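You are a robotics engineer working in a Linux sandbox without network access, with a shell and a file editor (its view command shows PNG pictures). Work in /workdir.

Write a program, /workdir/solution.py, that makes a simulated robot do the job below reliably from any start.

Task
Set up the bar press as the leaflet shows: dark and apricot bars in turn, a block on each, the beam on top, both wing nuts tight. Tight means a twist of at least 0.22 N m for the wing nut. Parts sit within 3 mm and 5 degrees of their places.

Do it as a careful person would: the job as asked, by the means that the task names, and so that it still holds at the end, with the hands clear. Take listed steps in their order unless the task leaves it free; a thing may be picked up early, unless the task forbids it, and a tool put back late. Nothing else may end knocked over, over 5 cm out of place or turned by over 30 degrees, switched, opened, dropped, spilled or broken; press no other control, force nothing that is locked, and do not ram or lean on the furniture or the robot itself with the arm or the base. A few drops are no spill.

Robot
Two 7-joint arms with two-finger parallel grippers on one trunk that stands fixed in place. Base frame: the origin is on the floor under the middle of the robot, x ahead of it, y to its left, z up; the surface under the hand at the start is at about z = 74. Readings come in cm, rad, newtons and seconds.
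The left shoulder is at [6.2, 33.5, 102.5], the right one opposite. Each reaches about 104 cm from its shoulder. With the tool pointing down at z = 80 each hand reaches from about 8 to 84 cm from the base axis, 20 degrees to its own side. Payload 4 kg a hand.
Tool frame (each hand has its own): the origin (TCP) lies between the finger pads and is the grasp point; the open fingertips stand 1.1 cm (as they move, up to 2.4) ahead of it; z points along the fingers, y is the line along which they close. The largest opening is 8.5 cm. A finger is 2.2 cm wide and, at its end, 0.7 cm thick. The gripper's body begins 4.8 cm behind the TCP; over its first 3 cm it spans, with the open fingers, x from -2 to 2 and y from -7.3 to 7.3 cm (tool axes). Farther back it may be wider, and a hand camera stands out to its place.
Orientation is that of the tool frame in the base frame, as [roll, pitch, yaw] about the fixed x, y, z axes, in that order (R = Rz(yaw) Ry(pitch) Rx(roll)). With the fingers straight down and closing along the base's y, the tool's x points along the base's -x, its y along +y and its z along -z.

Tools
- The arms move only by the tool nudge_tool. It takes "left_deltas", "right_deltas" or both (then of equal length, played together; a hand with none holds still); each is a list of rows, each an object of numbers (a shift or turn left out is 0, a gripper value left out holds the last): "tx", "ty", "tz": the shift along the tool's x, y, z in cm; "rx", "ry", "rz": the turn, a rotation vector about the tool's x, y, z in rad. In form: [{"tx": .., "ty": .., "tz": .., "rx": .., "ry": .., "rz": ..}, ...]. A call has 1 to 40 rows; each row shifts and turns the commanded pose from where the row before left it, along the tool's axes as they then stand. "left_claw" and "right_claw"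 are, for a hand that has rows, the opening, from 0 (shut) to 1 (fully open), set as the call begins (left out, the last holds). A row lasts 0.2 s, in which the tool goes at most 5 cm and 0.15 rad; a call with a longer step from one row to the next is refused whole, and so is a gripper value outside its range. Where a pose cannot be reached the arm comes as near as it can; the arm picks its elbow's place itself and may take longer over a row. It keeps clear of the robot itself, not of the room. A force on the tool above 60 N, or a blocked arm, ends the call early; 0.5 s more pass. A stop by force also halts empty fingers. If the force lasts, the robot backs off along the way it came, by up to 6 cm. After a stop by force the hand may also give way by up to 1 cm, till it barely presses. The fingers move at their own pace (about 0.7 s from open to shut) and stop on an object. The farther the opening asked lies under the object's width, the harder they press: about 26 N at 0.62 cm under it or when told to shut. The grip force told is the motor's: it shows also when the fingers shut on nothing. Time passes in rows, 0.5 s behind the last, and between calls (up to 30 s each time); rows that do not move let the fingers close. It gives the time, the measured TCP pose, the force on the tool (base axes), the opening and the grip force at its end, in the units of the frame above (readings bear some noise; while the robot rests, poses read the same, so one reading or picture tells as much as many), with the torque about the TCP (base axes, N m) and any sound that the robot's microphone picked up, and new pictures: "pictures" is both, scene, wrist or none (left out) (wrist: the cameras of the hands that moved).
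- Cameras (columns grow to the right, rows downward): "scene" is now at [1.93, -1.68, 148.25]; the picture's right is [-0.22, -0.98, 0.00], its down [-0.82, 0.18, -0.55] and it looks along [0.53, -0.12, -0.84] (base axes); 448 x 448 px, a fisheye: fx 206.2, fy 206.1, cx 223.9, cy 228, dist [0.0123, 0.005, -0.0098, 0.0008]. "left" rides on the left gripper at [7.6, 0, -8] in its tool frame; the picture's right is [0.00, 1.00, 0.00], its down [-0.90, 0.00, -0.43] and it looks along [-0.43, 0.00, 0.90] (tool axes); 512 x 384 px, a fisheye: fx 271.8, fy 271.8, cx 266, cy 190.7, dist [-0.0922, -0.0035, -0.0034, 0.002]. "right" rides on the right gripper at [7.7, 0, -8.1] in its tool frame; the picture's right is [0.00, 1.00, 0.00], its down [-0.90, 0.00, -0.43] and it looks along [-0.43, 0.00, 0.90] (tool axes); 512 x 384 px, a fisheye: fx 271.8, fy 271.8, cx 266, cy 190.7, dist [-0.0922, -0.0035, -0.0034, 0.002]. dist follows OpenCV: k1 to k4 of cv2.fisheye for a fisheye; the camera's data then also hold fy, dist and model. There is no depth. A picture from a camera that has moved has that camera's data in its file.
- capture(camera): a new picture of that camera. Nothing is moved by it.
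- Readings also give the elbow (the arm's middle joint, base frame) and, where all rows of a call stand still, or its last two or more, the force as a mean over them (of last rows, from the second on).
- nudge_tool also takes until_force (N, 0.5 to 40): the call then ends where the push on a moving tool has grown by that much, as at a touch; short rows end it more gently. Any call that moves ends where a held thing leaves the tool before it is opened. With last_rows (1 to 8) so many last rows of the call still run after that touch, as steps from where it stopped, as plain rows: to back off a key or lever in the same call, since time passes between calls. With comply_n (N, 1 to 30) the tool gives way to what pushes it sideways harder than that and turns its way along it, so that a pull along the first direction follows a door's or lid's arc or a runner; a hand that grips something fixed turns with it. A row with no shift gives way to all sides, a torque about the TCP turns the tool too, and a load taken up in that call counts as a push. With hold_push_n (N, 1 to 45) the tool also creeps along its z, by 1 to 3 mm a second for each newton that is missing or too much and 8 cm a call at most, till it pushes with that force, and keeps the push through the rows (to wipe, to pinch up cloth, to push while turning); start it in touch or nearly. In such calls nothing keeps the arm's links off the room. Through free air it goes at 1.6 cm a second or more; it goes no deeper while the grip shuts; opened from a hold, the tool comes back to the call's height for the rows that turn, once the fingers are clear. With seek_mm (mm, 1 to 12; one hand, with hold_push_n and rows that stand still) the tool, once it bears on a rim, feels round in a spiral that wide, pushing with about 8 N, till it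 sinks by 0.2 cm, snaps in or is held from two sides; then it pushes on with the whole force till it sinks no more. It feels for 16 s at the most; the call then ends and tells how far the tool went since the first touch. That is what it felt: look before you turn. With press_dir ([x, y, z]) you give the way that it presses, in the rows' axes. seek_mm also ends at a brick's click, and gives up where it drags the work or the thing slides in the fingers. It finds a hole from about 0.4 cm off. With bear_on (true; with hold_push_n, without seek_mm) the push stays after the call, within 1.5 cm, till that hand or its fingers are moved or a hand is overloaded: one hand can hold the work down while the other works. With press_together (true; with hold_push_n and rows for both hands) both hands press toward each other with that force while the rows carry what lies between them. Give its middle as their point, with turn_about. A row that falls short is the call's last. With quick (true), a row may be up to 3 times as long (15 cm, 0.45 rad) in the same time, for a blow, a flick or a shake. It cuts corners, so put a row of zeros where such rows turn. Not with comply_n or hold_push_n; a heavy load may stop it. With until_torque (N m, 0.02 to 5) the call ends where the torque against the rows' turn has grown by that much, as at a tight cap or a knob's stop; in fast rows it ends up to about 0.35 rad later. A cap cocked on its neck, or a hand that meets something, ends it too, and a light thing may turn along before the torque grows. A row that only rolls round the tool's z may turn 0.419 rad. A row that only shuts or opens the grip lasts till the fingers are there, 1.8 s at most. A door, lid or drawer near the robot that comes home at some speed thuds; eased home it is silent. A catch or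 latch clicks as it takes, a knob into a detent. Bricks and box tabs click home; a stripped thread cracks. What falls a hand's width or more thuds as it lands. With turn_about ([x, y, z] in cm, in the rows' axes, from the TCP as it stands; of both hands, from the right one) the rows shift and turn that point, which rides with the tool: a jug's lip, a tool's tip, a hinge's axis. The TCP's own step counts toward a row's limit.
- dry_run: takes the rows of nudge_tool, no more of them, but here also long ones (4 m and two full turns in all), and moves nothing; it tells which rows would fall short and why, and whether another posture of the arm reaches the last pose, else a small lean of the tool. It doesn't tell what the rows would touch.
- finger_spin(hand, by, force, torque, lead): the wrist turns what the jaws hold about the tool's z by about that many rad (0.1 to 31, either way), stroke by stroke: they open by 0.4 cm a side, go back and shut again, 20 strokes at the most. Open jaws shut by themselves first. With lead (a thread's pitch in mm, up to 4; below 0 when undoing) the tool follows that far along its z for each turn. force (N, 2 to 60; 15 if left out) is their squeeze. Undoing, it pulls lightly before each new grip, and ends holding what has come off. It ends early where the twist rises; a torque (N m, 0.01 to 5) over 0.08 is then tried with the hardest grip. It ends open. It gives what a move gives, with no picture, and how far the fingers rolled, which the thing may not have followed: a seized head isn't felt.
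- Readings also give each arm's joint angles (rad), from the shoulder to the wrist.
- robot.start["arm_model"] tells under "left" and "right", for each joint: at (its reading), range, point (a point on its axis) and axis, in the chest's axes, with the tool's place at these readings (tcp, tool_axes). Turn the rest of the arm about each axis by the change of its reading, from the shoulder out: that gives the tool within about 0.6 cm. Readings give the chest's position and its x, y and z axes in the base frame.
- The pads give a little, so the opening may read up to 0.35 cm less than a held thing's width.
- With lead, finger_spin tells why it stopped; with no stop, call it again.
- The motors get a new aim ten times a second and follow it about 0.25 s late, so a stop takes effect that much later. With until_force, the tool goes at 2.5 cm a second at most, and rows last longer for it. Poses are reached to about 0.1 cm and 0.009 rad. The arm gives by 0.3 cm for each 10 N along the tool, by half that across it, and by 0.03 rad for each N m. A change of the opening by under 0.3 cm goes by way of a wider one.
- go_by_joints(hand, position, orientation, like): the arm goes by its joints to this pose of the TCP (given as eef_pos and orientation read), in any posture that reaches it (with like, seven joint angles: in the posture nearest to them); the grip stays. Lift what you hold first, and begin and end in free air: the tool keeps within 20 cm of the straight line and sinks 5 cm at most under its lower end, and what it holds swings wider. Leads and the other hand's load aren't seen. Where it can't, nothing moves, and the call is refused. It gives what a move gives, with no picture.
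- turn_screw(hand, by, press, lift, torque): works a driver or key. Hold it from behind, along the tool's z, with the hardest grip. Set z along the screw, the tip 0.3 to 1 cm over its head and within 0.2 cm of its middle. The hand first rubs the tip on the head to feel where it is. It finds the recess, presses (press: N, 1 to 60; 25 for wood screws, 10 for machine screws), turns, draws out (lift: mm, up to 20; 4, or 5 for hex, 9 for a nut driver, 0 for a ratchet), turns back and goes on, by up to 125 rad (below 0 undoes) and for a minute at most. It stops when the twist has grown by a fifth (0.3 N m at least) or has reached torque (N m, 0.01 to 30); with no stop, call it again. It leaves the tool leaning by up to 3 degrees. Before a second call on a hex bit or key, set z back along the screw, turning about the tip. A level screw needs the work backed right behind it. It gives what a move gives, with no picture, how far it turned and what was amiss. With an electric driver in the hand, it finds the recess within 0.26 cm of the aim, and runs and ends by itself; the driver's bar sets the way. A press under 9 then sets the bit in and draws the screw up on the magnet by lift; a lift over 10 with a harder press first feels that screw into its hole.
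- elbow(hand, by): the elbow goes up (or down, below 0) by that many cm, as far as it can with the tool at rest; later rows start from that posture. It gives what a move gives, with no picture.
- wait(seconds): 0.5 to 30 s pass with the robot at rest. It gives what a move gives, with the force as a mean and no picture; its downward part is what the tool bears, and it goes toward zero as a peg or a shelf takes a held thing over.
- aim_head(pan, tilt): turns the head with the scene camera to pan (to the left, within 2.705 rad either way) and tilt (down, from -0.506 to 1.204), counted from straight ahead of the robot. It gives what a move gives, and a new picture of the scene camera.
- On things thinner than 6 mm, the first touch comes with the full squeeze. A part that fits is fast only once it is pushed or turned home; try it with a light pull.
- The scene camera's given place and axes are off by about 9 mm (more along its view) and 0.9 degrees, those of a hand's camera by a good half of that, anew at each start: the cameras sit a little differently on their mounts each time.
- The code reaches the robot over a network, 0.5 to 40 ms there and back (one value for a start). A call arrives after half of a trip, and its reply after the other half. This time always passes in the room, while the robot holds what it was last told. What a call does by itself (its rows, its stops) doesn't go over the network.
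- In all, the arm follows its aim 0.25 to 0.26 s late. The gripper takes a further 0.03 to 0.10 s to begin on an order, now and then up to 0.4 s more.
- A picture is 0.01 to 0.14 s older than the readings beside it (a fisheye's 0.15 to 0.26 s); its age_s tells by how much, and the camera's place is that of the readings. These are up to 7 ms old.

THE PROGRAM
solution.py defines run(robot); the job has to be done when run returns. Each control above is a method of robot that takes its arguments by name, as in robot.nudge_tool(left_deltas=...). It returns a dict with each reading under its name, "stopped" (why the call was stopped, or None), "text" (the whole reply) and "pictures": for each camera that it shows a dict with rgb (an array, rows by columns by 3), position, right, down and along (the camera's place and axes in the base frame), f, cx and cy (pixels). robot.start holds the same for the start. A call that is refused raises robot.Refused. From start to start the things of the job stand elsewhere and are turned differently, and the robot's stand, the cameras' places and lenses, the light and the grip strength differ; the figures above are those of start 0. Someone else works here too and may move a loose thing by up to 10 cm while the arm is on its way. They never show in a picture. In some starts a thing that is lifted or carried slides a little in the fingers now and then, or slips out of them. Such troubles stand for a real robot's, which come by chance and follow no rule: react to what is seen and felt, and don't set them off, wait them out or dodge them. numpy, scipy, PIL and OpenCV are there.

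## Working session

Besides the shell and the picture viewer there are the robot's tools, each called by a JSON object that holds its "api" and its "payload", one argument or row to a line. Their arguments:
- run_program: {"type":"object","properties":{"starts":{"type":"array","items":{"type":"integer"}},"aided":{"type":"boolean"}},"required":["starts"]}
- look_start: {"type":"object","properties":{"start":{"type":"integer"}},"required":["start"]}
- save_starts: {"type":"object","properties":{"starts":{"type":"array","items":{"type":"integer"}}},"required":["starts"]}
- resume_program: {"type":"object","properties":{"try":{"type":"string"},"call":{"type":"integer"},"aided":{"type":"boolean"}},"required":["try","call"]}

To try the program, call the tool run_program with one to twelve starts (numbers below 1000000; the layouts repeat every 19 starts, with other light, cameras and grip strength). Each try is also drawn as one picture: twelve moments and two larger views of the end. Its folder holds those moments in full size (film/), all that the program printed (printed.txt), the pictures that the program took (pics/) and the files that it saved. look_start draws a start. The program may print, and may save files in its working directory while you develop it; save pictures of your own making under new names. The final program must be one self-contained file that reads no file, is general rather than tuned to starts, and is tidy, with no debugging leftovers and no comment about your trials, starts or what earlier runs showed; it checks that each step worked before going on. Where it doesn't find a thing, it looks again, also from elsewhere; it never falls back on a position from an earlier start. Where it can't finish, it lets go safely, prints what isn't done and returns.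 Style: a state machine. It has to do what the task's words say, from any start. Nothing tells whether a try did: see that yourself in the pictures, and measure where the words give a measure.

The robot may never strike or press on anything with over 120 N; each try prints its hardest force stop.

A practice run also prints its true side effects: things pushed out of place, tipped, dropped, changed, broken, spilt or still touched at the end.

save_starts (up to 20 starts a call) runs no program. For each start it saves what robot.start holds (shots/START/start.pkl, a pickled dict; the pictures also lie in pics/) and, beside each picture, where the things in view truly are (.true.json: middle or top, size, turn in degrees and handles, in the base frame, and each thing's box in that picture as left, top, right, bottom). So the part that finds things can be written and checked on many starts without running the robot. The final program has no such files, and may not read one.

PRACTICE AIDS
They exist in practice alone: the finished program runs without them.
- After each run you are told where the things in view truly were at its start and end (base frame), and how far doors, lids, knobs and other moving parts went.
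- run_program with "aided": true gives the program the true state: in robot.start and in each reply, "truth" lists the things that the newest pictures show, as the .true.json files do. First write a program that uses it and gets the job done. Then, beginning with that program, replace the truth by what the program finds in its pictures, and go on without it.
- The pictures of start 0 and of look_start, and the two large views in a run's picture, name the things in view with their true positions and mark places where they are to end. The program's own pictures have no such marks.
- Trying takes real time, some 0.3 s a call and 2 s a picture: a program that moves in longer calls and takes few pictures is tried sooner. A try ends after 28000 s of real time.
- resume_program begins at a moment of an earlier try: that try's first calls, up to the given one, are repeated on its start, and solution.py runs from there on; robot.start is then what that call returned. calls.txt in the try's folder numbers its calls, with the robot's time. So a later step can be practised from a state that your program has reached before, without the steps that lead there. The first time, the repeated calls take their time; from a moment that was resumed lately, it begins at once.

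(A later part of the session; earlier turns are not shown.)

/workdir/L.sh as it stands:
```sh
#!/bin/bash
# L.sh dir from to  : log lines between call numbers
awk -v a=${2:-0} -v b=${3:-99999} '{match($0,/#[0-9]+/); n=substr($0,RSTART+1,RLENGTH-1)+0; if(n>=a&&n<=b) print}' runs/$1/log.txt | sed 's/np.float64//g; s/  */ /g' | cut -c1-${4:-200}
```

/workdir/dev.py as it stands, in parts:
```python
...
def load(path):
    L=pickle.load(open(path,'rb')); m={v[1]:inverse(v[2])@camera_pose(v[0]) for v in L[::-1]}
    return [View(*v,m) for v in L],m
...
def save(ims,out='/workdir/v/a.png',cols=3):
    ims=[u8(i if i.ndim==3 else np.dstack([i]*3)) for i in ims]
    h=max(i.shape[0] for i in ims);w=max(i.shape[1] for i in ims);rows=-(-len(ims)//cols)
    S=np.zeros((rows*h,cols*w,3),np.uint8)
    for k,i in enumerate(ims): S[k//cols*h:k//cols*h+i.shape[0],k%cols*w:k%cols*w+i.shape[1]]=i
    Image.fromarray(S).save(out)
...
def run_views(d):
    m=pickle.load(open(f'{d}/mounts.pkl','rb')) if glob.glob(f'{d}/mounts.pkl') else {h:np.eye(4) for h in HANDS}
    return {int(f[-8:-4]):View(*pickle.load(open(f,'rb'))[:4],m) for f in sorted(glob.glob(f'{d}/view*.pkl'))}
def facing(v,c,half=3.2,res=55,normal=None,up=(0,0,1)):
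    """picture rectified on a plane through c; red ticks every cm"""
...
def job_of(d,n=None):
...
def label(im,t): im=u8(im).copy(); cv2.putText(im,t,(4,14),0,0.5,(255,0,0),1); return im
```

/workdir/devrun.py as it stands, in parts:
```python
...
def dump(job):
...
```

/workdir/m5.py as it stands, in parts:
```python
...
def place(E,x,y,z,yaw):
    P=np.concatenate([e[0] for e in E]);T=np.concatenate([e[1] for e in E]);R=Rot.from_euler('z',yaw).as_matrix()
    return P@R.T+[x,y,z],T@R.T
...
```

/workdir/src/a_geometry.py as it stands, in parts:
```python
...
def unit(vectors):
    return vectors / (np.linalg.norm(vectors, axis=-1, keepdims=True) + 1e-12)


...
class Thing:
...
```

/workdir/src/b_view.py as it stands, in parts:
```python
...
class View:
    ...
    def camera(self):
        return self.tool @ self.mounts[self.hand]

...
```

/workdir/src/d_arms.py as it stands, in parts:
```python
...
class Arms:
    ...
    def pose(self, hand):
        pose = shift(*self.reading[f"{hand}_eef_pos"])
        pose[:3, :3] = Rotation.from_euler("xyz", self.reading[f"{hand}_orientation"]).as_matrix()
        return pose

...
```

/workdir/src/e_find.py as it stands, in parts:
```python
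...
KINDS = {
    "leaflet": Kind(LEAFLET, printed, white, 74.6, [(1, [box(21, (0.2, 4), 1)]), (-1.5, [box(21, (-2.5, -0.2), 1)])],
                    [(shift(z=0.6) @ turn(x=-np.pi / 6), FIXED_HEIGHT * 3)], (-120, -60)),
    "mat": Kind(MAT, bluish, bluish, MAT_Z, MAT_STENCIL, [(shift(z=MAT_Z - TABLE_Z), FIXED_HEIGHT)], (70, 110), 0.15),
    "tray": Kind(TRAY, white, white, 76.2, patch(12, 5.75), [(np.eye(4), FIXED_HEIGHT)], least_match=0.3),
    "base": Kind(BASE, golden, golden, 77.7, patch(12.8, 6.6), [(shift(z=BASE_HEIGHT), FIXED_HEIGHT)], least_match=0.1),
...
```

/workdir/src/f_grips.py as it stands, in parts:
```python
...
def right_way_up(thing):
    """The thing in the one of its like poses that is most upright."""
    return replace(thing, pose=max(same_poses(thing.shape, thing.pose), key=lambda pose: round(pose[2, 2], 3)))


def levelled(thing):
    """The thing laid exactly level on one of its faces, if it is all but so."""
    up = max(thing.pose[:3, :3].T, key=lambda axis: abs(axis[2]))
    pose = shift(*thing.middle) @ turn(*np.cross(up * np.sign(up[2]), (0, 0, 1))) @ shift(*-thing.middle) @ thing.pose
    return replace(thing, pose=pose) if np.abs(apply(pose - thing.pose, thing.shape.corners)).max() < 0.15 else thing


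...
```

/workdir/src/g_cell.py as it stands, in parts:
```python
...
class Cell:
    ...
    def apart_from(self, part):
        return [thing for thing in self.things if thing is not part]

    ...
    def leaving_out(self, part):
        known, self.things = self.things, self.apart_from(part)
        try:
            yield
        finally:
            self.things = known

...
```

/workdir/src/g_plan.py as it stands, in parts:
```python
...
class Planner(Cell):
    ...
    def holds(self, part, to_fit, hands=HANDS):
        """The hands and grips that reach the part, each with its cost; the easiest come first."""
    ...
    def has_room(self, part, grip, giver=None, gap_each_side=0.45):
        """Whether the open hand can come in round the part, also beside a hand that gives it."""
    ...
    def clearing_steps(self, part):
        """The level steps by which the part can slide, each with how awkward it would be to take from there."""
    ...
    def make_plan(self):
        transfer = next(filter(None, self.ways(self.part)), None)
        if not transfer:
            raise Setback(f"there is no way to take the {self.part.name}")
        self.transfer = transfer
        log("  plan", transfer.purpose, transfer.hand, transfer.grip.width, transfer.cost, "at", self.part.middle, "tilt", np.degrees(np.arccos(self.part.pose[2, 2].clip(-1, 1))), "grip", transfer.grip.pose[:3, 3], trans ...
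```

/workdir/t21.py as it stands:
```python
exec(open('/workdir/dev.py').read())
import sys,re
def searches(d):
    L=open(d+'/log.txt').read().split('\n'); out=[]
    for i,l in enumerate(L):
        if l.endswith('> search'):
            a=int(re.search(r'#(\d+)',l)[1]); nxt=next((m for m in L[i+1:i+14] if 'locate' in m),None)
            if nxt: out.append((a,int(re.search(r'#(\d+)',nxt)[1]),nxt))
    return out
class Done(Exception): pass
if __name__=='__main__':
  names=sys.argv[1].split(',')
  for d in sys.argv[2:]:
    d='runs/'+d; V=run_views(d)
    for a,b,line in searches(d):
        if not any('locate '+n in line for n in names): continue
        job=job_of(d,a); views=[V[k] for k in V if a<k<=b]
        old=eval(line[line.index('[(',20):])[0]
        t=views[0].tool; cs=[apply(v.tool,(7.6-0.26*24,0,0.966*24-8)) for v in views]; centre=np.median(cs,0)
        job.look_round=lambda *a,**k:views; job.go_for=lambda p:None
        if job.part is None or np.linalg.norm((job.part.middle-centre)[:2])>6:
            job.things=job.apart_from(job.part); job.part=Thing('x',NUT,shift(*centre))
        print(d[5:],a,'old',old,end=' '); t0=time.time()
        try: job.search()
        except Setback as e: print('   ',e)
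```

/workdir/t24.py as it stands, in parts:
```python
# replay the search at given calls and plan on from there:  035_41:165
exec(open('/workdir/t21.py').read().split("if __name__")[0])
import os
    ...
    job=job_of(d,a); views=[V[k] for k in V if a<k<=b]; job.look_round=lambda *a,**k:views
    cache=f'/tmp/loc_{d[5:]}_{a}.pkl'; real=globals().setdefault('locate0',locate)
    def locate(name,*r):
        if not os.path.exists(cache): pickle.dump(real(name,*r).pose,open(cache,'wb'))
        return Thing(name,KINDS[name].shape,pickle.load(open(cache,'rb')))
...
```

```bash
cd /workdir; for s in 46 52 53 56 57; do echo == $s; grep -E "plan |SETBACK|INJECT|dragged|END|put off|lost" runs/036_start$s/log.txt | grep -v "plan fit.*tilt 0.0 " | sed 's/ grip .*//' | cut -c1-130 | tail -n +4 | head -36; done
```

```text
== 46
[317s #156] INJECT m
[325s #162] SETBACK align the plate has slipped out of the fingers
[326s #163] lost at [41.01 14.72 91.33]
[351s #182]   put off
[443s #228] INJECT m
[451s #234] SETBACK align the plate has slipped out of the fingers
[452s #235] lost at [39.03 15.33 91.21]
[478s #255] SETBACK search there is no way to take the plate
[537s #276] SETBACK search there is no way to take the plate
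[607s #306] SETBACK inspect there is no way to take the plate
[643s #327] SETBACK search there is no way to take the plate
[703s #348] SETBACK search there is no way to take the plate
[762s #369] SETBACK search there is no way to take the plate
[832s #399] SETBACK inspect there is no way to take the plate
[873s #420] SETBACK search there is no way to take the plate
[932s #441] SETBACK search there is no way to take the plate
[991s #462] SETBACK search there is no way to take the plate
[1063s #492] SETBACK inspect there is no way to take the plate
[1099s #513] SETBACK search there is no way to take the plate
[1158s #534] SETBACK search there is no way to take the plate
[1191s #537] SETBACK search this takes too many tries
[1199s #541] END 3
== 52
[255s #144] SETBACK resight the left arm was stopped in row 12 (left hand): the held thing left the tool; the commanded pose is no
[256s #145] lost at [41.98 19.27 89.51]
[373s #220]   plan fit right 1.0 2.291 at [44.56 24.29 78.06] tilt 44.973
[582s #328] INJECT m
[591s #334] SETBACK align the plate has slipped out of the fingers
[592s #335] lost at [51.28 -8.42 91.3 ]
[622s #355]   plan drag left 0.0 0.0 at [51.27 -1.13 78.56] tilt 70.311
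[666s #360]   dragged [ 0.27 -0.27  0.  ] [-1.3 -0.3  2.5] 
[698s #380]   plan drag left 0.0 1.29 at [51.26 -1.14 78.5 ] tilt 71.455
[744s #385]   dragged [-0.17  0.07  0.  ] [ 0.7 -1.2  1.8] 
[775s #405]   plan drag left 0.0 0.0 at [51.23 -1.11 78.54] tilt 70.635
[820s #410]   dragged [-0.14 -0.35  0.  ] [-0.9 -0.6  0.2] 
[851s #430]   plan drag left 0.0 1.29 at [51.22 -1.12 78.51] tilt 71.406
[898s #435]   dragged [-0.13  0.13  0.  ] [-0.1 -1.7  3.6] 
[930s #455]   plan drag left 0.0 0.0 at [51.17 -1.07 78.48] tilt 72.728
[976s #460]   dragged [-0.13 -0.13  0.  ] [ 0.1 -0.5  0.5] 
[1007s #480]   plan drag left 0.0 0.0 at [51.14 -1.07 78.45] tilt 73.497
[1052s #485]   dragged [ 0.27 -0.27  0.  ] [-1.3  0.5  1. ] 
[1082s #505]   plan drag left 0.0 1.29 at [51.13 -1.07 78.4 ] tilt 75.407
[1128s #510]   dragged [-0.13  0.13  0.  ] [-0.1 -0.9  2.4] 
[1158s #530]   plan drag left 0.0 0.0 at [51.08 -1.06 78.4 ] tilt 74.522
[1204s #535]   dragged [-0.13 -0.13  0.  ] [ 0.6 -1.   0.5] 
[1236s #555]   plan drag left 0.0 0.0 at [51.09 -1.05 78.4 ] tilt 75.253
[1280s #560]   dragged [ 0.27 -0.27  0.  ] [-2.7  1.   3.8] 
[1311s #580]   plan drag left 0.0 1.29 at [51.08 -1.05 78.32] tilt 78.019
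[1357s #585]   dragged [-0.13  0.13  0.  ] [ 0.4 -1.6  3.5] 
[1388s #605]   plan drag left 0.0 0.0 at [51.02 -1.03 78.34] tilt 78.172
[1433s #610]   dragged [-0.13 -0.13  0.  ] [ 0.3 -0.7 -0.6] 
[1464s #630]   plan drag left 0.0 0.0 at [50.99 -1.02 78.3 ] tilt 77.888
[1509s #635]   dragged [ 0.27 -0.27  0.  ] [-0.5  0.3  2.9] 
[1540s #655]   plan drag left 0.0 1.29 at [51.   -1.   78.21] tilt 81.561
[1586s #660]   dragged [-0.17  0.07  0.  ] [ 1.  -0.1  1.8] 
[1617s #680]   plan drag left 0.0 0.0 at [50.93 -0.98 78.24] tilt 82.009
[1662s #685]   dragged [-0.14 -0.35  0.  ] [-0.4  0.5  0.2] 
[1694s #705]   plan drag left 0.0 0.0 at [50.94 -1.   78.16] tilt 83.399
[1739s #710]   dragged [ 0.27 -0.27  0.  ] [-1.8 -0.1  2.7] 
== 53
[158s #79]   put off
[276s #138]   plan drag left 0.0 0.0 at [48.2  21.9  76.84] tilt 64.077
[328s #143]   dragged [0. 2. 0.] [-0.7  0.2  0. ] 
[351s #162]   plan hand over left 4.4 3.905 at [48.05 23.94 75.9 ] tilt 90.0
[407s #182]   plan hand over left 4.4 2.806 at [38.06 -1.33 94.6 ] tilt 135.928
[457s #205]   plan fit right 1.0 0.003 at [41.84  1.88 93.95] tilt 45.871
[457s #205] INJECT m
[468s #211] SETBACK align the wall has slipped out of the fingers
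[469s #212] lost at [51.24 -4.3  92.14]
[745s #368] INJECT a
[758s #375] SETBACK align the plate has slipped out of the fingers
[759s #376] lost at [46.89  3.1  86.22]
[792s #398]   plan fit left 0.3 1.115 at [47.06  3.25 81.2 ] tilt 25.284
[888s #441] INJECT h
[899s #447] SETBACK align the plate has slipped out of the fingers
[900s #448] lost at [ 47.66 -11.08  87.71]
[926s #468]   plan drag left 0.0 0.0 at [47.5  -9.77 79.79] tilt 89.539
[972s #474]   dragged [-0.07 -0.17  0.  ] [ 0.4 -0.9 -0.2] 
[1003s #494]   plan drag left 0.0 0.0 at [ 47.   -10.95  79.56] tilt 89.682
[1048s #500]   dragged [-0.07 -0.17  0.  ] [-0.2  0.2  1.7] 
[1079s #521]   plan drag left 0.0 0.0 at [ 47.03 -10.97  79.49] tilt 88.575
[1124s #526]   dragged [-0.07  0.17  0.  ] [-1.  -0.3  0.5] 
[1156s #546]   plan drag left 0.0 0.0 at [ 47.02 -10.96  79.48] tilt 88.991
[1201s #551]   dragged [-0.07  0.17  0.  ] [ 0.  -0.5  1. ] 
[1232s #571]   plan drag left 0.0 0.0 at [ 47.02 -10.96  79.46] tilt 89.639
[1277s #576]   dragged [-0.07  0.17  0.  ] [-0.1  0.4  0.6] 
[1309s #596]   plan drag left 0.0 0.0 at [ 46.91 -10.96  79.41] tilt 90.01
[1354s #602]   dragged [0.   0.19 0.  ] [0.1 0.6 0.7] 
[1384s #622]   plan drag left 0.0 0.0 at [ 46.91 -10.94  79.44] tilt 88.92
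[1430s #628]   dragged [0.   0.19 0.  ] [-0.4 -0.8  1.7] 
[1461s #648]   plan drag left 0.0 0.0 at [ 47.   -10.94  79.48] tilt 89.383
[1507s #654]   dragged [-0.07 -0.17  0.  ] [-0.3  0.2 -1.2] 
[1538s #675]   plan drag left 0.0 0.0 at [ 46.91 -10.97  79.42] tilt 89.21
[1582s #680]   dragged [0.   0.19 0.  ] [-1.5 -2.1  3. ] 
[1612s #700]   plan drag left 0.0 0.0 at [ 46.91 -10.92  79.42] tilt 89.798
[1657s #705]   dragged [0.   0.19 0.  ] [-0.3 -2.9  1.7] 
== 56
[176s #82]   put off
[294s #136]   plan drag left 0.0 0.0 at [46.98 -3.98 76.74] tilt 67.779
[340s #141]   dragged [0.   0.38 0.  ] [-0.2  0.6 -0.6] 
[371s #161]   plan drag left 0.0 0.0 at [47.1  -3.66 75.91] tilt 90.0
[428s #168]   dragged [-0. -2.  0.] [0.8 1.6 4.1] 
[460s #188]   plan hand over left 4.4 3.907 at [ 47.29 -18.44  75.91] tilt 90.0
[531s #208]   plan hand over left 4.4 2.906 at [45.97 -1.51 94.62] tilt 44.187
[581s #231]   plan fit right 1.0 0.002 at [41.72  2.06 94.09] tilt 46.1
[581s #231] INJECT l
[589s #236] SETBACK align the wall has slipped out of the fingers
[590s #237] lost at [ 41.9    1.1  100.65]
[619s #257]   plan hand over right 4.4 3.85 at [38.35  9.36 75.89] tilt 90.0
[693s #279]   plan hand over right 4.4 2.806 at [38.01  1.34 94.86] tilt 44.301
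[742s #303]   plan fit left 1.0 0.009 at [41.91 -1.82 94.09] tilt 45.812
[862s #378] SETBACK pick the plate is not where it was
[892s #400]   plan fit right 0.3 0.025 at [44.39 19.71 77.67] tilt 0.002
[936s #409] INJECT m
[944s #415] SETBACK align the plate has slipped out of the fingers
[945s #416] lost at [54.95  2.67 91.37]
[973s #436]   put off
[1217s #587] SETBACK search no plate is to be seen
[1284s #617] SETBACK inspect the plate is not where it was
[1314s #638] SETBACK search no plate is to be seen
[1405s #680] SETBACK search no plate is to be seen
[1460s #701]   plan fit right 0.3 1.656 at [ 58.44 -37.19  77.07] tilt 28.845
[1482s #705] SETBACK pick the plate is not where it was
[1511s #726]   plan fit right 0.3 0.84 at [ 63.41 -42.82  77.57] tilt 12.48
[1543s #733] SETBACK pick the plate is not between the fingers
[1570s #753] SETBACK search no plate is to be seen
[1646s #795] SETBACK search no plate is to be seen
[1700s #816] SETBACK search no plate is to be seen
[1747s #837]   plan fit right 0.3 2.705 at [ 58.74 -37.4   77.26] tilt 34.816
[1779s #839] SETBACK pick the right arm did not get where it should
[1783s #843] SETBACK search the right arm did not get where it should
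[1844s #886] SETBACK search no plate is to be seen
[1923s #928] SETBACK search no plate is to be seen
== 57
[337s #179] INJECT l
[342s #184] SETBACK align the plate has slipped out of the fingers
[343s #185] lost at [56.21 17.81 86.6 ]
[454s #244] INJECT l
[460s #249] SETBACK align the plate has slipped out of the fingers
[461s #250] lost at [46.03 17.77 88.19]
[489s #270]   put off
[617s #337]   plan drag left 0.0 1.29 at [49.71 18.72 77.6 ] tilt 0.0
[654s #341]   dragged [0.38 0.   0.  ] [ 0.2 -0.2  0.9] 
[679s #360]   plan drag left 0.0 0.0 at [45.96 18.81 78.66] tilt 0.0
[723s #364]   dragged [-0.38  0.    0.  ] [ 0.3 -0.3  0.7] 
[746s #383]   plan hand over left 3.6 7.646 at [44.27 19.29 77.06] tilt 90.0
[785s #386] SETBACK pick the left arm was stopped in row 6 (left hand): the arm was blocked (upper arm on something outside); the 
[813s #407]   plan hand over left 3.6 8.147 at [44.27 19.3  77.05] tilt 90.0
[850s #410] SETBACK pick the left arm was stopped in row 4 (left hand): the arm was blocked (upper arm on something outside); the 
[878s #431]   plan hand over left 3.6 7.647 at [44.25 19.3  77.06] tilt 90.001
[951s #452]   plan hand over left 3.6 3.412 at [40.14 -2.85 93.09] tilt 135.699
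[1006s #473]   plan fit right 0.3 0.046 at [44.23  1.49 94.45] tilt 45.702
[1006s #473] INJECT m
[1017s #479] SETBACK align the plate has slipped out of the fingers
[1018s #480] lost at [69.01 -4.76 91.32]
[1162s #561] SETBACK search no plate is to be seen
[1238s #603]   plan fit left 0.3 2.493 at [48.78 21.28 75.69] tilt 12.153
[1268s #610] SETBACK pick the plate is not between the fingers
[1293s #630] SETBACK search no plate is to be seen
[1371s #672]   plan fit left 0.3 2.579 at [49.03 21.3  75.76] tilt 15.355
[1402s #679] SETBACK pick the plate is not between the fingers
[1427s #699] SETBACK search no plate is to be seen
[1504s #741]   plan fit left 0.3 2.571 at [50.42 21.27 75.79] tilt 15.206
[1528s #745] SETBACK pick the plate is not where it was
[1554s #766] SETBACK search no plate is to be seen
[1627s #808]   plan fit left 0.3 2.744 at [50.4  21.25 75.78] tilt 15.309
[1655s #812] SETBACK pick the plate is not where it was
[1681s #833] SETBACK search no plate is to be seen
[1747s #865] SETBACK inspect the plate is not where it was
[1771s #880] SETBACK search there is no way to take the plate
```

```bash
cd /workdir; cat > t26.py <<'E'
exec(open('dev.py').read())
import sys
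ims=[]
for arg in sys.argv[1:]:
    d,n,x,y,z=arg.split(':'); V=run_views('runs/'+d.replace('_','_start')); ks=[k for k in V if k>int(n)][:6]
    c=np.array([float(x),float(y),float(z)])
    for k in (ks[0],ks[2],ks[4],ks[5]): ims.append(label(facing(V[k],c,8,22,up=(0,0,1) if abs(unit(V[k].camera[:3,3]-c)[2])<.97 else (1,0,0)),f'{d} {k}'))
save(ims,cols=4)
E
python t26.py 036_43:497:29.7:17.5:76.3 036_46:236:38.4:22.2:75.5 036_52:336:51.2:-1.1:78.5 036_53:475:47:-11:79.5; ./L.sh 036_start56 410 440 250;  ./L.sh 036_start56 560 620 250; ./L.sh 036_start57 478 604 250 | grep -E "locate|lost|SETB|plan"
```

```text
[939s #412] SOUND None
[944s #415] SETBACK align the plate has slipped out of the fingers
[944s #415] > recover
[945s #416] lost at [54.95 2.67 91.37]
[947s #417] > search
[950s #418] parked [-0.03 0.24 0.52 2.03 -0.16 0.9 0.14]
[973s #436] locate plate 2 [(7, 1.44, 0.81, 2.11, 0.0, [44.0, -8.9, 75.3]), (12, 1.44, 0.81, 2.08, 0.0, [44.0, -10.2, 75.3]), (3, 1.44, 0.81, 2.1, 0.0, [44.1, -1.5, 75.3])]
[973s #436] put off
[1009s #440] elbow [-0.12 0.43 -0.61 1.87 0.29 0.94 0.94]
[1178s #560] entered [ 0.38 -0.31 33.99] [ 7. -1. -2.] [ 0.9 -0.1 -0. ] True 0.27
[1179s #562] settled (0.06, 0) [ 0.34 -0.06 37.45] [-4. 0. -2.] [ 1.5 0.7 -0.7] False 0.27
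[1181s #563] entered [ 0.83 -0.18 29.4 ] [-2. 0. -2.] [0.9 0.1 0.3] False 0.27
[1185s #564] seated [0.66 0.53 0.54] [-4. -1. -2.] [1. 0.9 4.8] False 0.27
[1191s #568] pressed -0.023
[1192s #569] > search
[1217s #587] locate plate 0 [(1, -0.24, 0.44, 1.07, 0.0, [44.5, -9.8, 75.2]), (3, -0.26, 0.44, 1.0, 0.0, [44.5, -6.7, 75.2]), (0, -0.27, 0.24, 1.63, 0.0, [44.7, -9.8, 75.1])]
[1217s #587] SETBACK search no plate is to be seen
[1217s #587] > recover
[1246s #590] > restock
[1249s #591] parked [-0.05 0.25 0.49 2.02 -0.14 0.92 0.12]
[1268s #610] sight base [(0.660958904109589), (0.657487091222031)] [array([0.09, 0.08, 0. ]), array([0.09, 0.09, 0. ])]
[1268s #610] > take_stock
[1268s #610] wall []
[1268s #610] plate [[68.2, -33.2, 78.0]]
[1268s #610] rack plate [0.16 0.13 0.09 0.1 0.09]
[1268s #610] beam [[43.8, -4.0, 76.2]]
[1268s #610] apricot bar [[40.5, -41.9, 76.4], [70.2, -15.2, 76.4]]
[1268s #610] block [[44.1, -31.6, 77.2], [68.7, -48.4, 75.8], [37.3, -6.3, 77.2], [74.5, -31.8, 75.8]]
[1268s #610] dark bar [[66.1, -29.1, 76.8], [51.2, -48.0, 75.8]]
[1268s #610] nut [[53.0, -28.1, 76.5], [37.3, 11.5, 76.5]]
[1277s #611] parked [-0.06 0.2 0.34 2.06 -0.09 0.9 0.2 ]
[1284s #617] inspect plate right [0.25] moved by [0.08 0.04 0. ]
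[1284s #617] SETBACK inspect the plate is not where it was
[1284s #617] > recover
[1288s #620] > search
[1017s #479] SETBACK align the plate has slipped out of the fingers
[1018s #480] lost at [69.01 -4.76 91.32]
[1077s #520] locate plate 1 [(0, 1.29, 0.73, 1.86, 0.0, [49.7, 18.5, 77.7]), (4, 1.24, 0.66, 1.95, 0.0, [50.0, 18.6, 77.7]), (5, 1.23, 0.65, 1.95, 0.0, [50.0, 18.7, 77.7])]
[1077s #520] plan fit right 0.3 0.621 at [49.69 18.53 77.65] tilt 0.0 grip [-2.3 0. 4.21] [ 0. 0. -1.]
[1162s #561] locate plate 0 [(6, -0.2, 0.34, 1.53, 0.0, [48.0, 19.8, 77.1]), (9, -0.21, 0.33, 1.52, 0.0, [48.0, 19.9, 77.1]), (10, -0.21, 0.33, 1.51, 0.0, [51.4, 19.8, 77.1])]
[1162s #561] SETBACK search no plate is to be seen
[1238s #603] locate plate 0 [(5, 1.05, 0.61, 1.47, 0.0, [48.8, 21.3, 75.7]), (1, 1.03, 0.57, 1.53, 0.0, [50.4, 21.2, 75.7]), (9, 1.01, 0.58, 1.44, 0.0, [48.1, 21.3, 75.7])]
[1238s #603] plan fit left 0.3 2.493 at [48.78 21.28 75.69] tilt 12.153 grip [ 2.3 -0. 5.31] [-0. 0. -1.]
```

View /workdir/v/a.png

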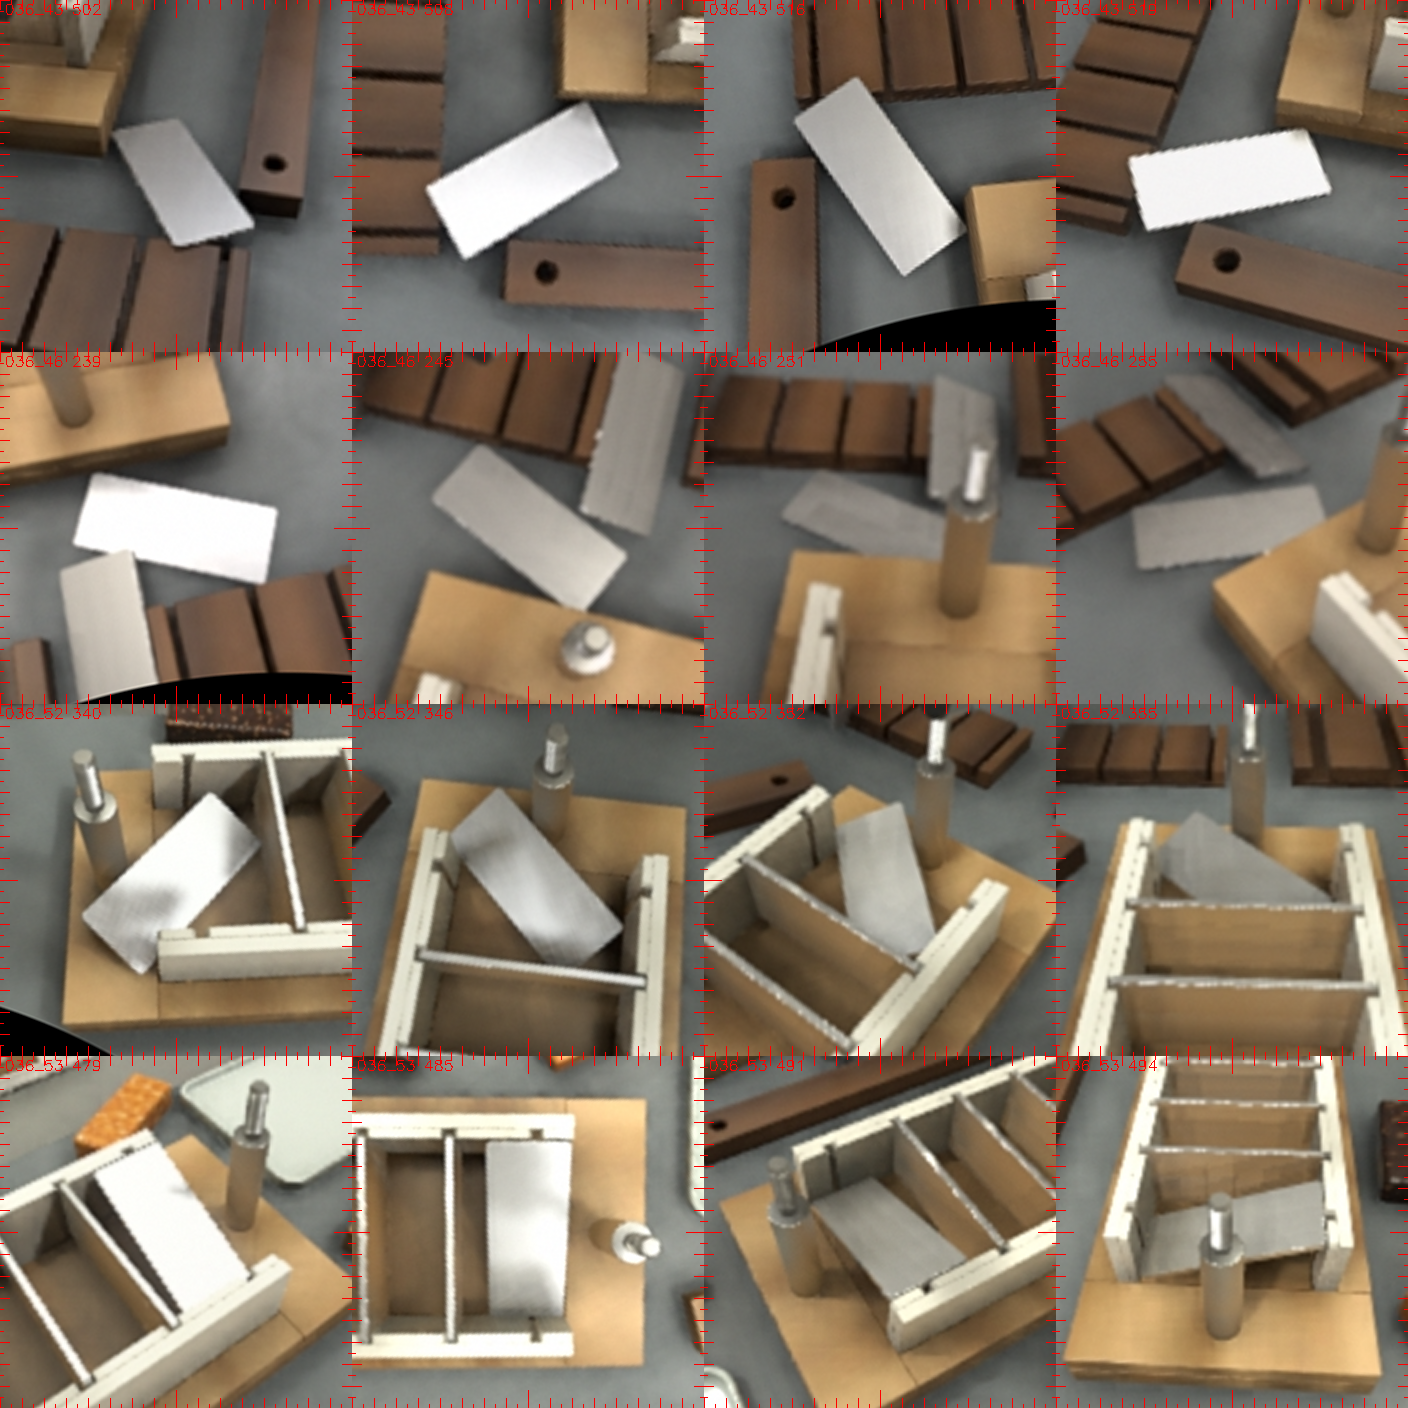

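```bash
cd /workdir; ./L.sh 036_start52 50 146 150 | grep -vE "parked|elbow" | head -60; echo; ./L.sh 036_start38 205 262 150 | grep -vE "parked|elbow"; echo; ./L.sh 036_start43 185 250 150 | grep -vE "parked|elbow"
```

```text
[119s #51] at grip [-0.02 -0.03 0.01] [ 0. -0.3 0.2] 
[120s #52] closed [-0.02 -0.03 0.01] [ 0.1 -1.4 0.8] 1.0 24.3
[134s #58] load 0.632 [ 0.03 -0.01 0.01] [ 0. -0.02 2.6 ]
[134s #58] base 0.927 [0.03 0.35 0. ] -2.818
[139s #63] settled (0, 0) [-3.5 0.52 17.19] [-1. 46. 1.] [-0.8 0.29 3.2 ] False 1.0
[141s #64] entered [-3.3 -0.41 13.3 ] [-6. 50. -1.] [-0.7 0.2 -0.8] True 1.0
[147s #70] settled (0, 0.06) [-2.3 -0.01 16.4 ] [ 7. 52. -0.] [ 1.6 0.21 -1.2 ] False 1.0
[148s #71] entered [-3.2 -0.36 12.51] [ 1. 56. 1.] [-0.6 -1.3 -0.4] True 1.0
[154s #77] settled (0, -0.06) [-3.44 -1.18 17.49] [-3. 49. 1.] [ 0.1 0.7 -0.4] False 1.0
[156s #78] entered [-3.24 -0.76 13.1 ] [-3. 51. 1.] [-0.4 0.2 -0.9] True 1.0
[158s #81] load 0.715 [0.02 0.16 0. ] [ 0. -0.01 1.73]
[158s #81] base 0.95 [ 0.1 -0.07 -0. ] 1.592
[163s #86] settled (0, 0.12) [-3.29 0.56 17.59] [-3. 49. -2.] [ 0.1 -0.1 -0.7] False 1.0
[164s #87] entered [-3.2 1.64 15.8 ] [-8. 49. -9.] [ 0.1 -0.1 0.1] True 1.0
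[171s #93] settled (0, -0.12) [-2.09 -1.54 17.07] [ 1. 45. 1.] [-0.6 0.4 -0.3] False 1.0
[172s #94] entered [-2.29 -0.63 13.38] [ 1. 47. 1.] [-0.4 0.1 -0.2] True 1.0
[178s #100] settled (0, 0.18) [-1.85 0.82 17.11] [ 4. 54. 2.] [ 0.7 -0.5 -0.9] False 1.0
[179s #101] entered [-2.4 1.12 16. ] [ 4. 51. 2.] [-0. 0.7 -0.9] True 1.0
[179s #101] SETBACK insert the wall met the press too early
[179s #101] > recover
[182s #103] > examine
[205s #114] examined 3 0.672 [0.38 0. 0.91] [ 0. -0.01 -0. ]
[205s #114] slots [20.1, -0.4]
[205s #114] plan fit left 1.0 0.007 at [41.61 -2.7 93.38] tilt 45.871 grip [ 0.41 -0.01 5.91] [-0.01 -0. -1. ]
[224s #119] load 0.701 [0.01 0.14 0.02] [0. 0. 0.58]
[224s #119] base 0.977 [-0.01 -0.09 -0. ] -0.963
[233s #128] settled (0, 0) [-2.66 0.01 16.07] [ 1. 52. -6.] [ 0.3 0. -0.9] False 1.0
[235s #129] entered [-3.04 -0.2 8.99] [ 1. 55. -2.] [-0. 1.2 -0.3] False 1.0
[237s #130] slid [-0.32 -0.08 8.77] [ 1. 53. -3.] [-0. 1.4 -0.6] True 1.0
[238s #131] level [-0.12 -0.09 5.46] [-6. -3. -2.] [-1.1 0.6 -1. ] False 1.0
[240s #132] seated [ 0.23 -0.58 2.98] [-6. 3. -2.] [ 0.8 -0.6 -0. ] True 1.0
[242s #134] slid [ 0.37 -0.09 4.97] [-6. -1. -2.] [-1. -0.4 -0.8] True 1.0
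[243s #135] level [ 0.05 -0.21 2.97] [ 2. 1. -2.] [-1. 0.6 0.3] False 1.0
[244s #136] seated [-0.13 -0.41 3.07] [ 2. -1. -2.] [ 0.3 0. -0.3] True 1.0
[246s #138] slid [ 0.27 -0.31 4.97] [ 2. -1. -2.] [-0.8 -0.2 -0.4] True 1.0
[247s #139] level [ 0.37 -0.2 3.07] [ 5. -1. 3.] [0.9 0.99 2.9 ] False 1.0
[248s #140] seated [ 0.47 -0.33 3.07] [ 2. -1. 3.] [0.5 0.3 1.2] True 1.0
[249s #141] SETBACK insert the wall does not go down into its groove
[249s #141] > recover
[252s #143] > resight
[255s #144] SETBACK resight the left arm was stopped in row 12 (left hand): the held thing left the tool; the commanded pose is now the measured one
[255s #144] > recover
[256s #145] lost at [41.98 19.27 89.51]
[258s #146] > restock

[507s #205] examined 3 0.691 [-0.02 -0. 0.05] [-0. -0.01 0. ]
[507s #205] slots [21.6, -0.8]
[507s #205] plan fit right 1.0 0.004 at [42.08 1.82 94.21] tilt 45.701 grip [0.05 0. 4.82] [ 0.01 -0. -1. ]
[523s #210] load 0.477 [ 0. -0.06 -0. ] [ 0. -0.02 -1.94]
[523s #210] base 0.792 [-0.12 -0.31 -0. ] 0.965
[528s #215] settled (0, 0) [-2.57 0.68 16.95] [ 1. 53. -3.] [ 0. -0.6 -0.8] False 0.99
[530s #216] entered [-2.52 0.07 10.45] [ 1. 53. -1.] [-0. -0.8 -0.1] False 0.99
[531s #217] slid [-2. 0.41 9.86] [-2. 55. -1.] [-0.2 0.1 -0.2] True 0.99
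[534s #218] level [-2.96 0.67 5.73] [ 1. 1. -1.] [ 0.08 -0.1 1.8 ] False 0.99
[535s #219] seated [-2.6 0.47 4.13] [ 1. 4. -1.] [ 0.4 -0.6 0. ] True 0.99
[538s #221] slid [-1.55 0.36 7.44] [ 5. -6. -1.] [-0.29 0.5 -0.6 ] True 0.99
[539s #222] level [-2. 0.31 4.24] [-3. 4. -1.] [ 0.09 -0.1 0.7 ] False 0.99
[540s #223] seated [-2.3 0.31 4.24] [-3. 4. -1.] [ 0.7 -0.2 -0.09] True 0.99
[542s #225] slid [-1.43 0.71 7.24] [-3. 2. -1.] [-0.3 -0.4 0.1] True 0.99
[543s #226] level [-1. 0.91 4.35] [-3. 2. -1.] [0.3 0.2 0.3] False 0.99
[544s #227] seated [-1.2 0.91 4.34] [-3. 2. -1.] [ 0.69 -0.2 0.51] True 0.99
[545s #228] SETBACK insert the wall does not go down into its groove
[545s #228] > recover
[548s #230] > examine
[568s #240] examined 3 0.703 [ 0.26 -0. 0.46] [ 0. -0. -0.]
[568s #240] slots [22.0, -0.5]
[568s #240] plan fit right 1.0 0.003 at [41.76 2.18 93.85] tilt 46.274 grip [-0.22 -0.01 5.28] [ 0.01 -0. -1. ]
[584s #245] load 0.67 [ 0.03 -0.22 -0.01] [ 0. 0.16 -0.87]
[584s #245] base 0.793 [-0.11 0.3 -0. ] -1.246
[589s #250] settled (0, 0) [-4.1 -0.14 15.49] [-0. 53. 2.] [-0.19 0.3 -1.1 ] False 0.99
[591s #251] entered [-3.73 0.3 8.79] [ 1. 53. 2.] [-0.28 2. -1.4 ] False 0.99
[593s #252] slid [1.97 0.23 8.74] [-0. 53. 2.] [-1.7 0.21 0.08] True 0.99
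[595s #253] level [1.11 0.38 4.75] [ 1. -0. -1.] [-0.3 1.4 0.3] False 0.99
[596s #254] seated [ 1.44 -0.43 -0.15] [-1. 2. -3.] [1.77 0.2 3.12] False 0.99
[603s #259] pressed -0.174
[605s #260] > search

[381s #185] locate wall 1 [(1, 1.48, 0.8, 2.26, 0.0, [44.3, 3.1, 79.5]), (3, 1.46, 0.81, 2.16, 0.0, [44.3, 3.1, 79.5]), (9, 1.45, 0.8, 2.18, 0.0, [44.
[381s #185] slots [36.7, -3.3]
[381s #185] plan fit right 1.0 0.062 at [44.31 3.11 79.53] tilt 3.317 grip [-0. 0. 5.02] [ 0. 0. -1.]
[420s #190] hover 0.833 [-0. -0.05 0. ] True
[424s #192] at grip [-0.03 0. 0.09] [0.3 0.1 0.4] 
[425s #193] closed [-0.04 0. 0.1 ] [ 0.4 -0.5 -0.3] 1.02 31.7
[434s #199] load 0.716 [ 0.01 -0.18 0.01] [-0. 0.01 -0.84]
[434s #199] base 0.863 [-0.04 0.28 0. ] 1.981
[434s #199] wall [ 0.64 0.22 -0. ] 1.603
[441s #206] settled (0, 0) [-3.28 -0.47 16. ] [-1. 50. 1.] [-0. 0.3 -0.8] False 1.02
[442s #207] entered [-3.09 -0.07 9. ] [-1. 50. 1.] [ 0.3 0.3 -1.2] False 1.02
[444s #208] slid [0.46 0.17 8.8 ] [-1. 51. 1.] [-0.9 0.09 -0.7 ] True 1.02
[446s #209] level [0.67 0.15 5.66] [-3. 4. -0.] [ 0.2 -0.1 -1.3] False 1.02
[447s #210] seated [ 1.02 -0.25 4.26] [-1. 3. -0.] [-0.3 0.3 0.1] True 1.02
[449s #212] slid [ 1.02 -0.05 6.66] [-1. 3. -0.] [-1.1 -0.51 -1.5 ] True 1.02
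[450s #213] level [ 0.62 -0.05 4.26] [-1. 3. -0.] [-0.79 -0.71 -0.6 ] True 1.02
[452s #214] seated [0.62 0.05 4.26] [-1. 3. -0.] [-0.71 0.49 0.5 ] True 1.02
[454s #216] slid [ 0.82 -0.1 6.56] [-2. 3. 1.] [-0.2 -0.3 -0.4] True 1.02
[455s #217] level [ 0.87 -0.05 4.46] [ 1. -2. 1.] [-0.6 0.19 -0.3 ] True 1.02
[456s #218] seated [ 0.92 -0.05 4.36] [ 1. -1. 1.] [-0. 0.1 -0.6] True 1.02
[457s #219] SETBACK insert the wall does not go down into its groove
[457s #219] > recover
[459s #221] > resight
[479s #232] sight base [(0.9099437148217636), (0.9118198874296435)] [array([-0.01, 0.03, 0. ]), array([-0. , 0.03, 0. ])]
[479s #232] > examine
[505s #243] examined 3 0.931 [0.01 0. 0.91] [-0. -0. 0.]
[505s #243] slots [-0.0, -1.2]
[505s #243] plan fit right 1.0 0.004 at [41.99 2.42 93.45] tilt 45.988 grip [0.06 0.02 5.83] [-0. 0. -1.]
[524s #248] SETBACK insert the wall has slipped out of the fingers
[524s #248] > recover
[525s #249] lost at [44.28 3.11 81.19]
```

```bash
cd /workdir; cat > t25.py <<'E'
exec(open('dev.py').read())
import sys,os,re
exec(open('/workdir/t21.py').read().split("import sys,re")[1].split("if __name__")[0])
def case(arg):
    d,n=arg.split(':'); d='runs/'+d.replace('_','_start')
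    a,b,line=next(s for s in searches(d) if s[0]>=int(n)); job=job_of(d,a); job.things=job.apart_from(job.part); name=job.place.name
    cache=f'/tmp/loc_{d[5:]}_{a}.pkl'
    if not os.path.exists(cache):
        V=run_views(d); views=[V[k] for k in V if a<k<=b]; c=np.array(eval(line[line.index('[(',20):])[0][-1])
        pickle.dump(locate(name,views,c,job.things,[]).pose,open(cache,'wb'))
    job.part=right_way_up(levelled(Thing(name,KINDS[name].shape,pickle.load(open(cache,'rb'))))); job.things.append(job.part); job.transfer=None; job.loads={}
    return job
if __name__=='__main__':
  for arg in sys.argv[1:]:
    job=case(arg); p=job.part; print('==',arg,p.middle,p.pose[2,:3])
    H=job.holds(p,False); print('holds',len(H),'with room',[(h[0],g.width,g.pose[:3,3].round(1).tolist(),round(c,1)) for h,g,c in H if job.has_room(p,g)][:4])
    with job.leaving_out(p): S=sorted(job.clearing_steps(p),key=lambda o:o[0])
    print('steps',[(round(c,1),s[:2].round(1).tolist()) for c,s in S[:8]])
    t=time.time()
    try: job.make_plan(); print('   ',job.transfer.path and (job.transfer.goal-p.pose)[:3,3],round(time.time()-t),'s')
    except Setback as e: print(e)
E
python t25.py 036_43:497 036_52:336 > /tmp/a.txt 2>&1 & python t25.py 036_46:236 036_53:449 036_53:475 > /tmp/b.txt 2>&1; wait; cat /tmp/a.txt /tmp/b.txt | grep -v locate | cut -c1-300
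```

```text
== 036_43:497 [29.68 17.56 76.31] [-0.15 -0.99  0.07]
holds 114 with room []
steps []
there is no way to take the plate
== 036_52:336 [51.27 -1.13 78.56] [-0.01  0.94  0.34]
holds 168 with room []
steps [(np.float64(0.6), [-16.0, 0.0]), (np.float64(0.9), [-5.5, 2.3]), (np.float64(1.3), [-14.8, -14.8]), (np.float64(1.3), [-12.0, 0.0]), (np.float64(1.3), [-8.3, -3.4]), (np.float64(1.4), [-11.3, -11.3]), (np.float64(1.4), [-14.8, -6.1]), (np.float64(1.5), [-14.8, 6.1])]
  plan drag left 0.0 0.0 at [51.27 -1.13 78.56] tilt 70.3278381657869 grip [-0.02  2.47  2.68] [ 0.01 -0.94 -0.34]
    [ 2.12 -2.12  0.  ] 24 s
== 036_46:236 [38.37 22.2  75.61] [ 0. -1.  0.]
holds 134 with room []
steps [(np.float64(2.2), [16.0, 0.0]), (np.float64(2.6), [21.0, 0.0]), (np.float64(6.0), [-3.0, 0.0]), (np.float64(6.0), [3.0, 0.0]), (np.float64(6.2), [-1.5, 0.0]), (np.float64(6.2), [1.5, 0.0]), (np.float64(6.3), [-6.0, 0.0]), (np.float64(6.3), [6.0, 0.0])]
there is no way to take the plate
== 036_53:449 [47.5  -9.77 79.79] [-0.43 -0.9   0.01]
holds 204 with room []
steps [(np.float64(6.1), [-0.6, -1.4]), (np.float64(6.2), [-0.0, -1.5])]
  plan drag left 0.0 0.0 at [47.5  -9.77 79.79] tilt 89.53109642068421 grip [-1.14 -2.4   1.82] [ 0.43  0.9  -0.01]
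    [-0.57 -1.39  0.  ] 9 s
== 036_53:475 [ 47.   -10.95  79.56] [-0.36  0.93  0.01]
holds 199 with room []
steps [(np.float64(0.4), [0.0, 6.0]), (np.float64(0.7), [0.0, 9.0]), (np.float64(1.0), [-0.6, -1.4]), (np.float64(6.1), [0.0, 3.0]), (np.float64(6.2), [0.0, 1.5]), (np.float64(7.0), [0.0, 12.0])]
  plan drag left 0.0 0.0 at [ 47.   -10.95  79.56] tilt 89.68166807441 grip [-0.95  2.48  1.81] [ 0.36 -0.93 -0.01]
    [-0.57 -1.39  0.  ] 10 s
```

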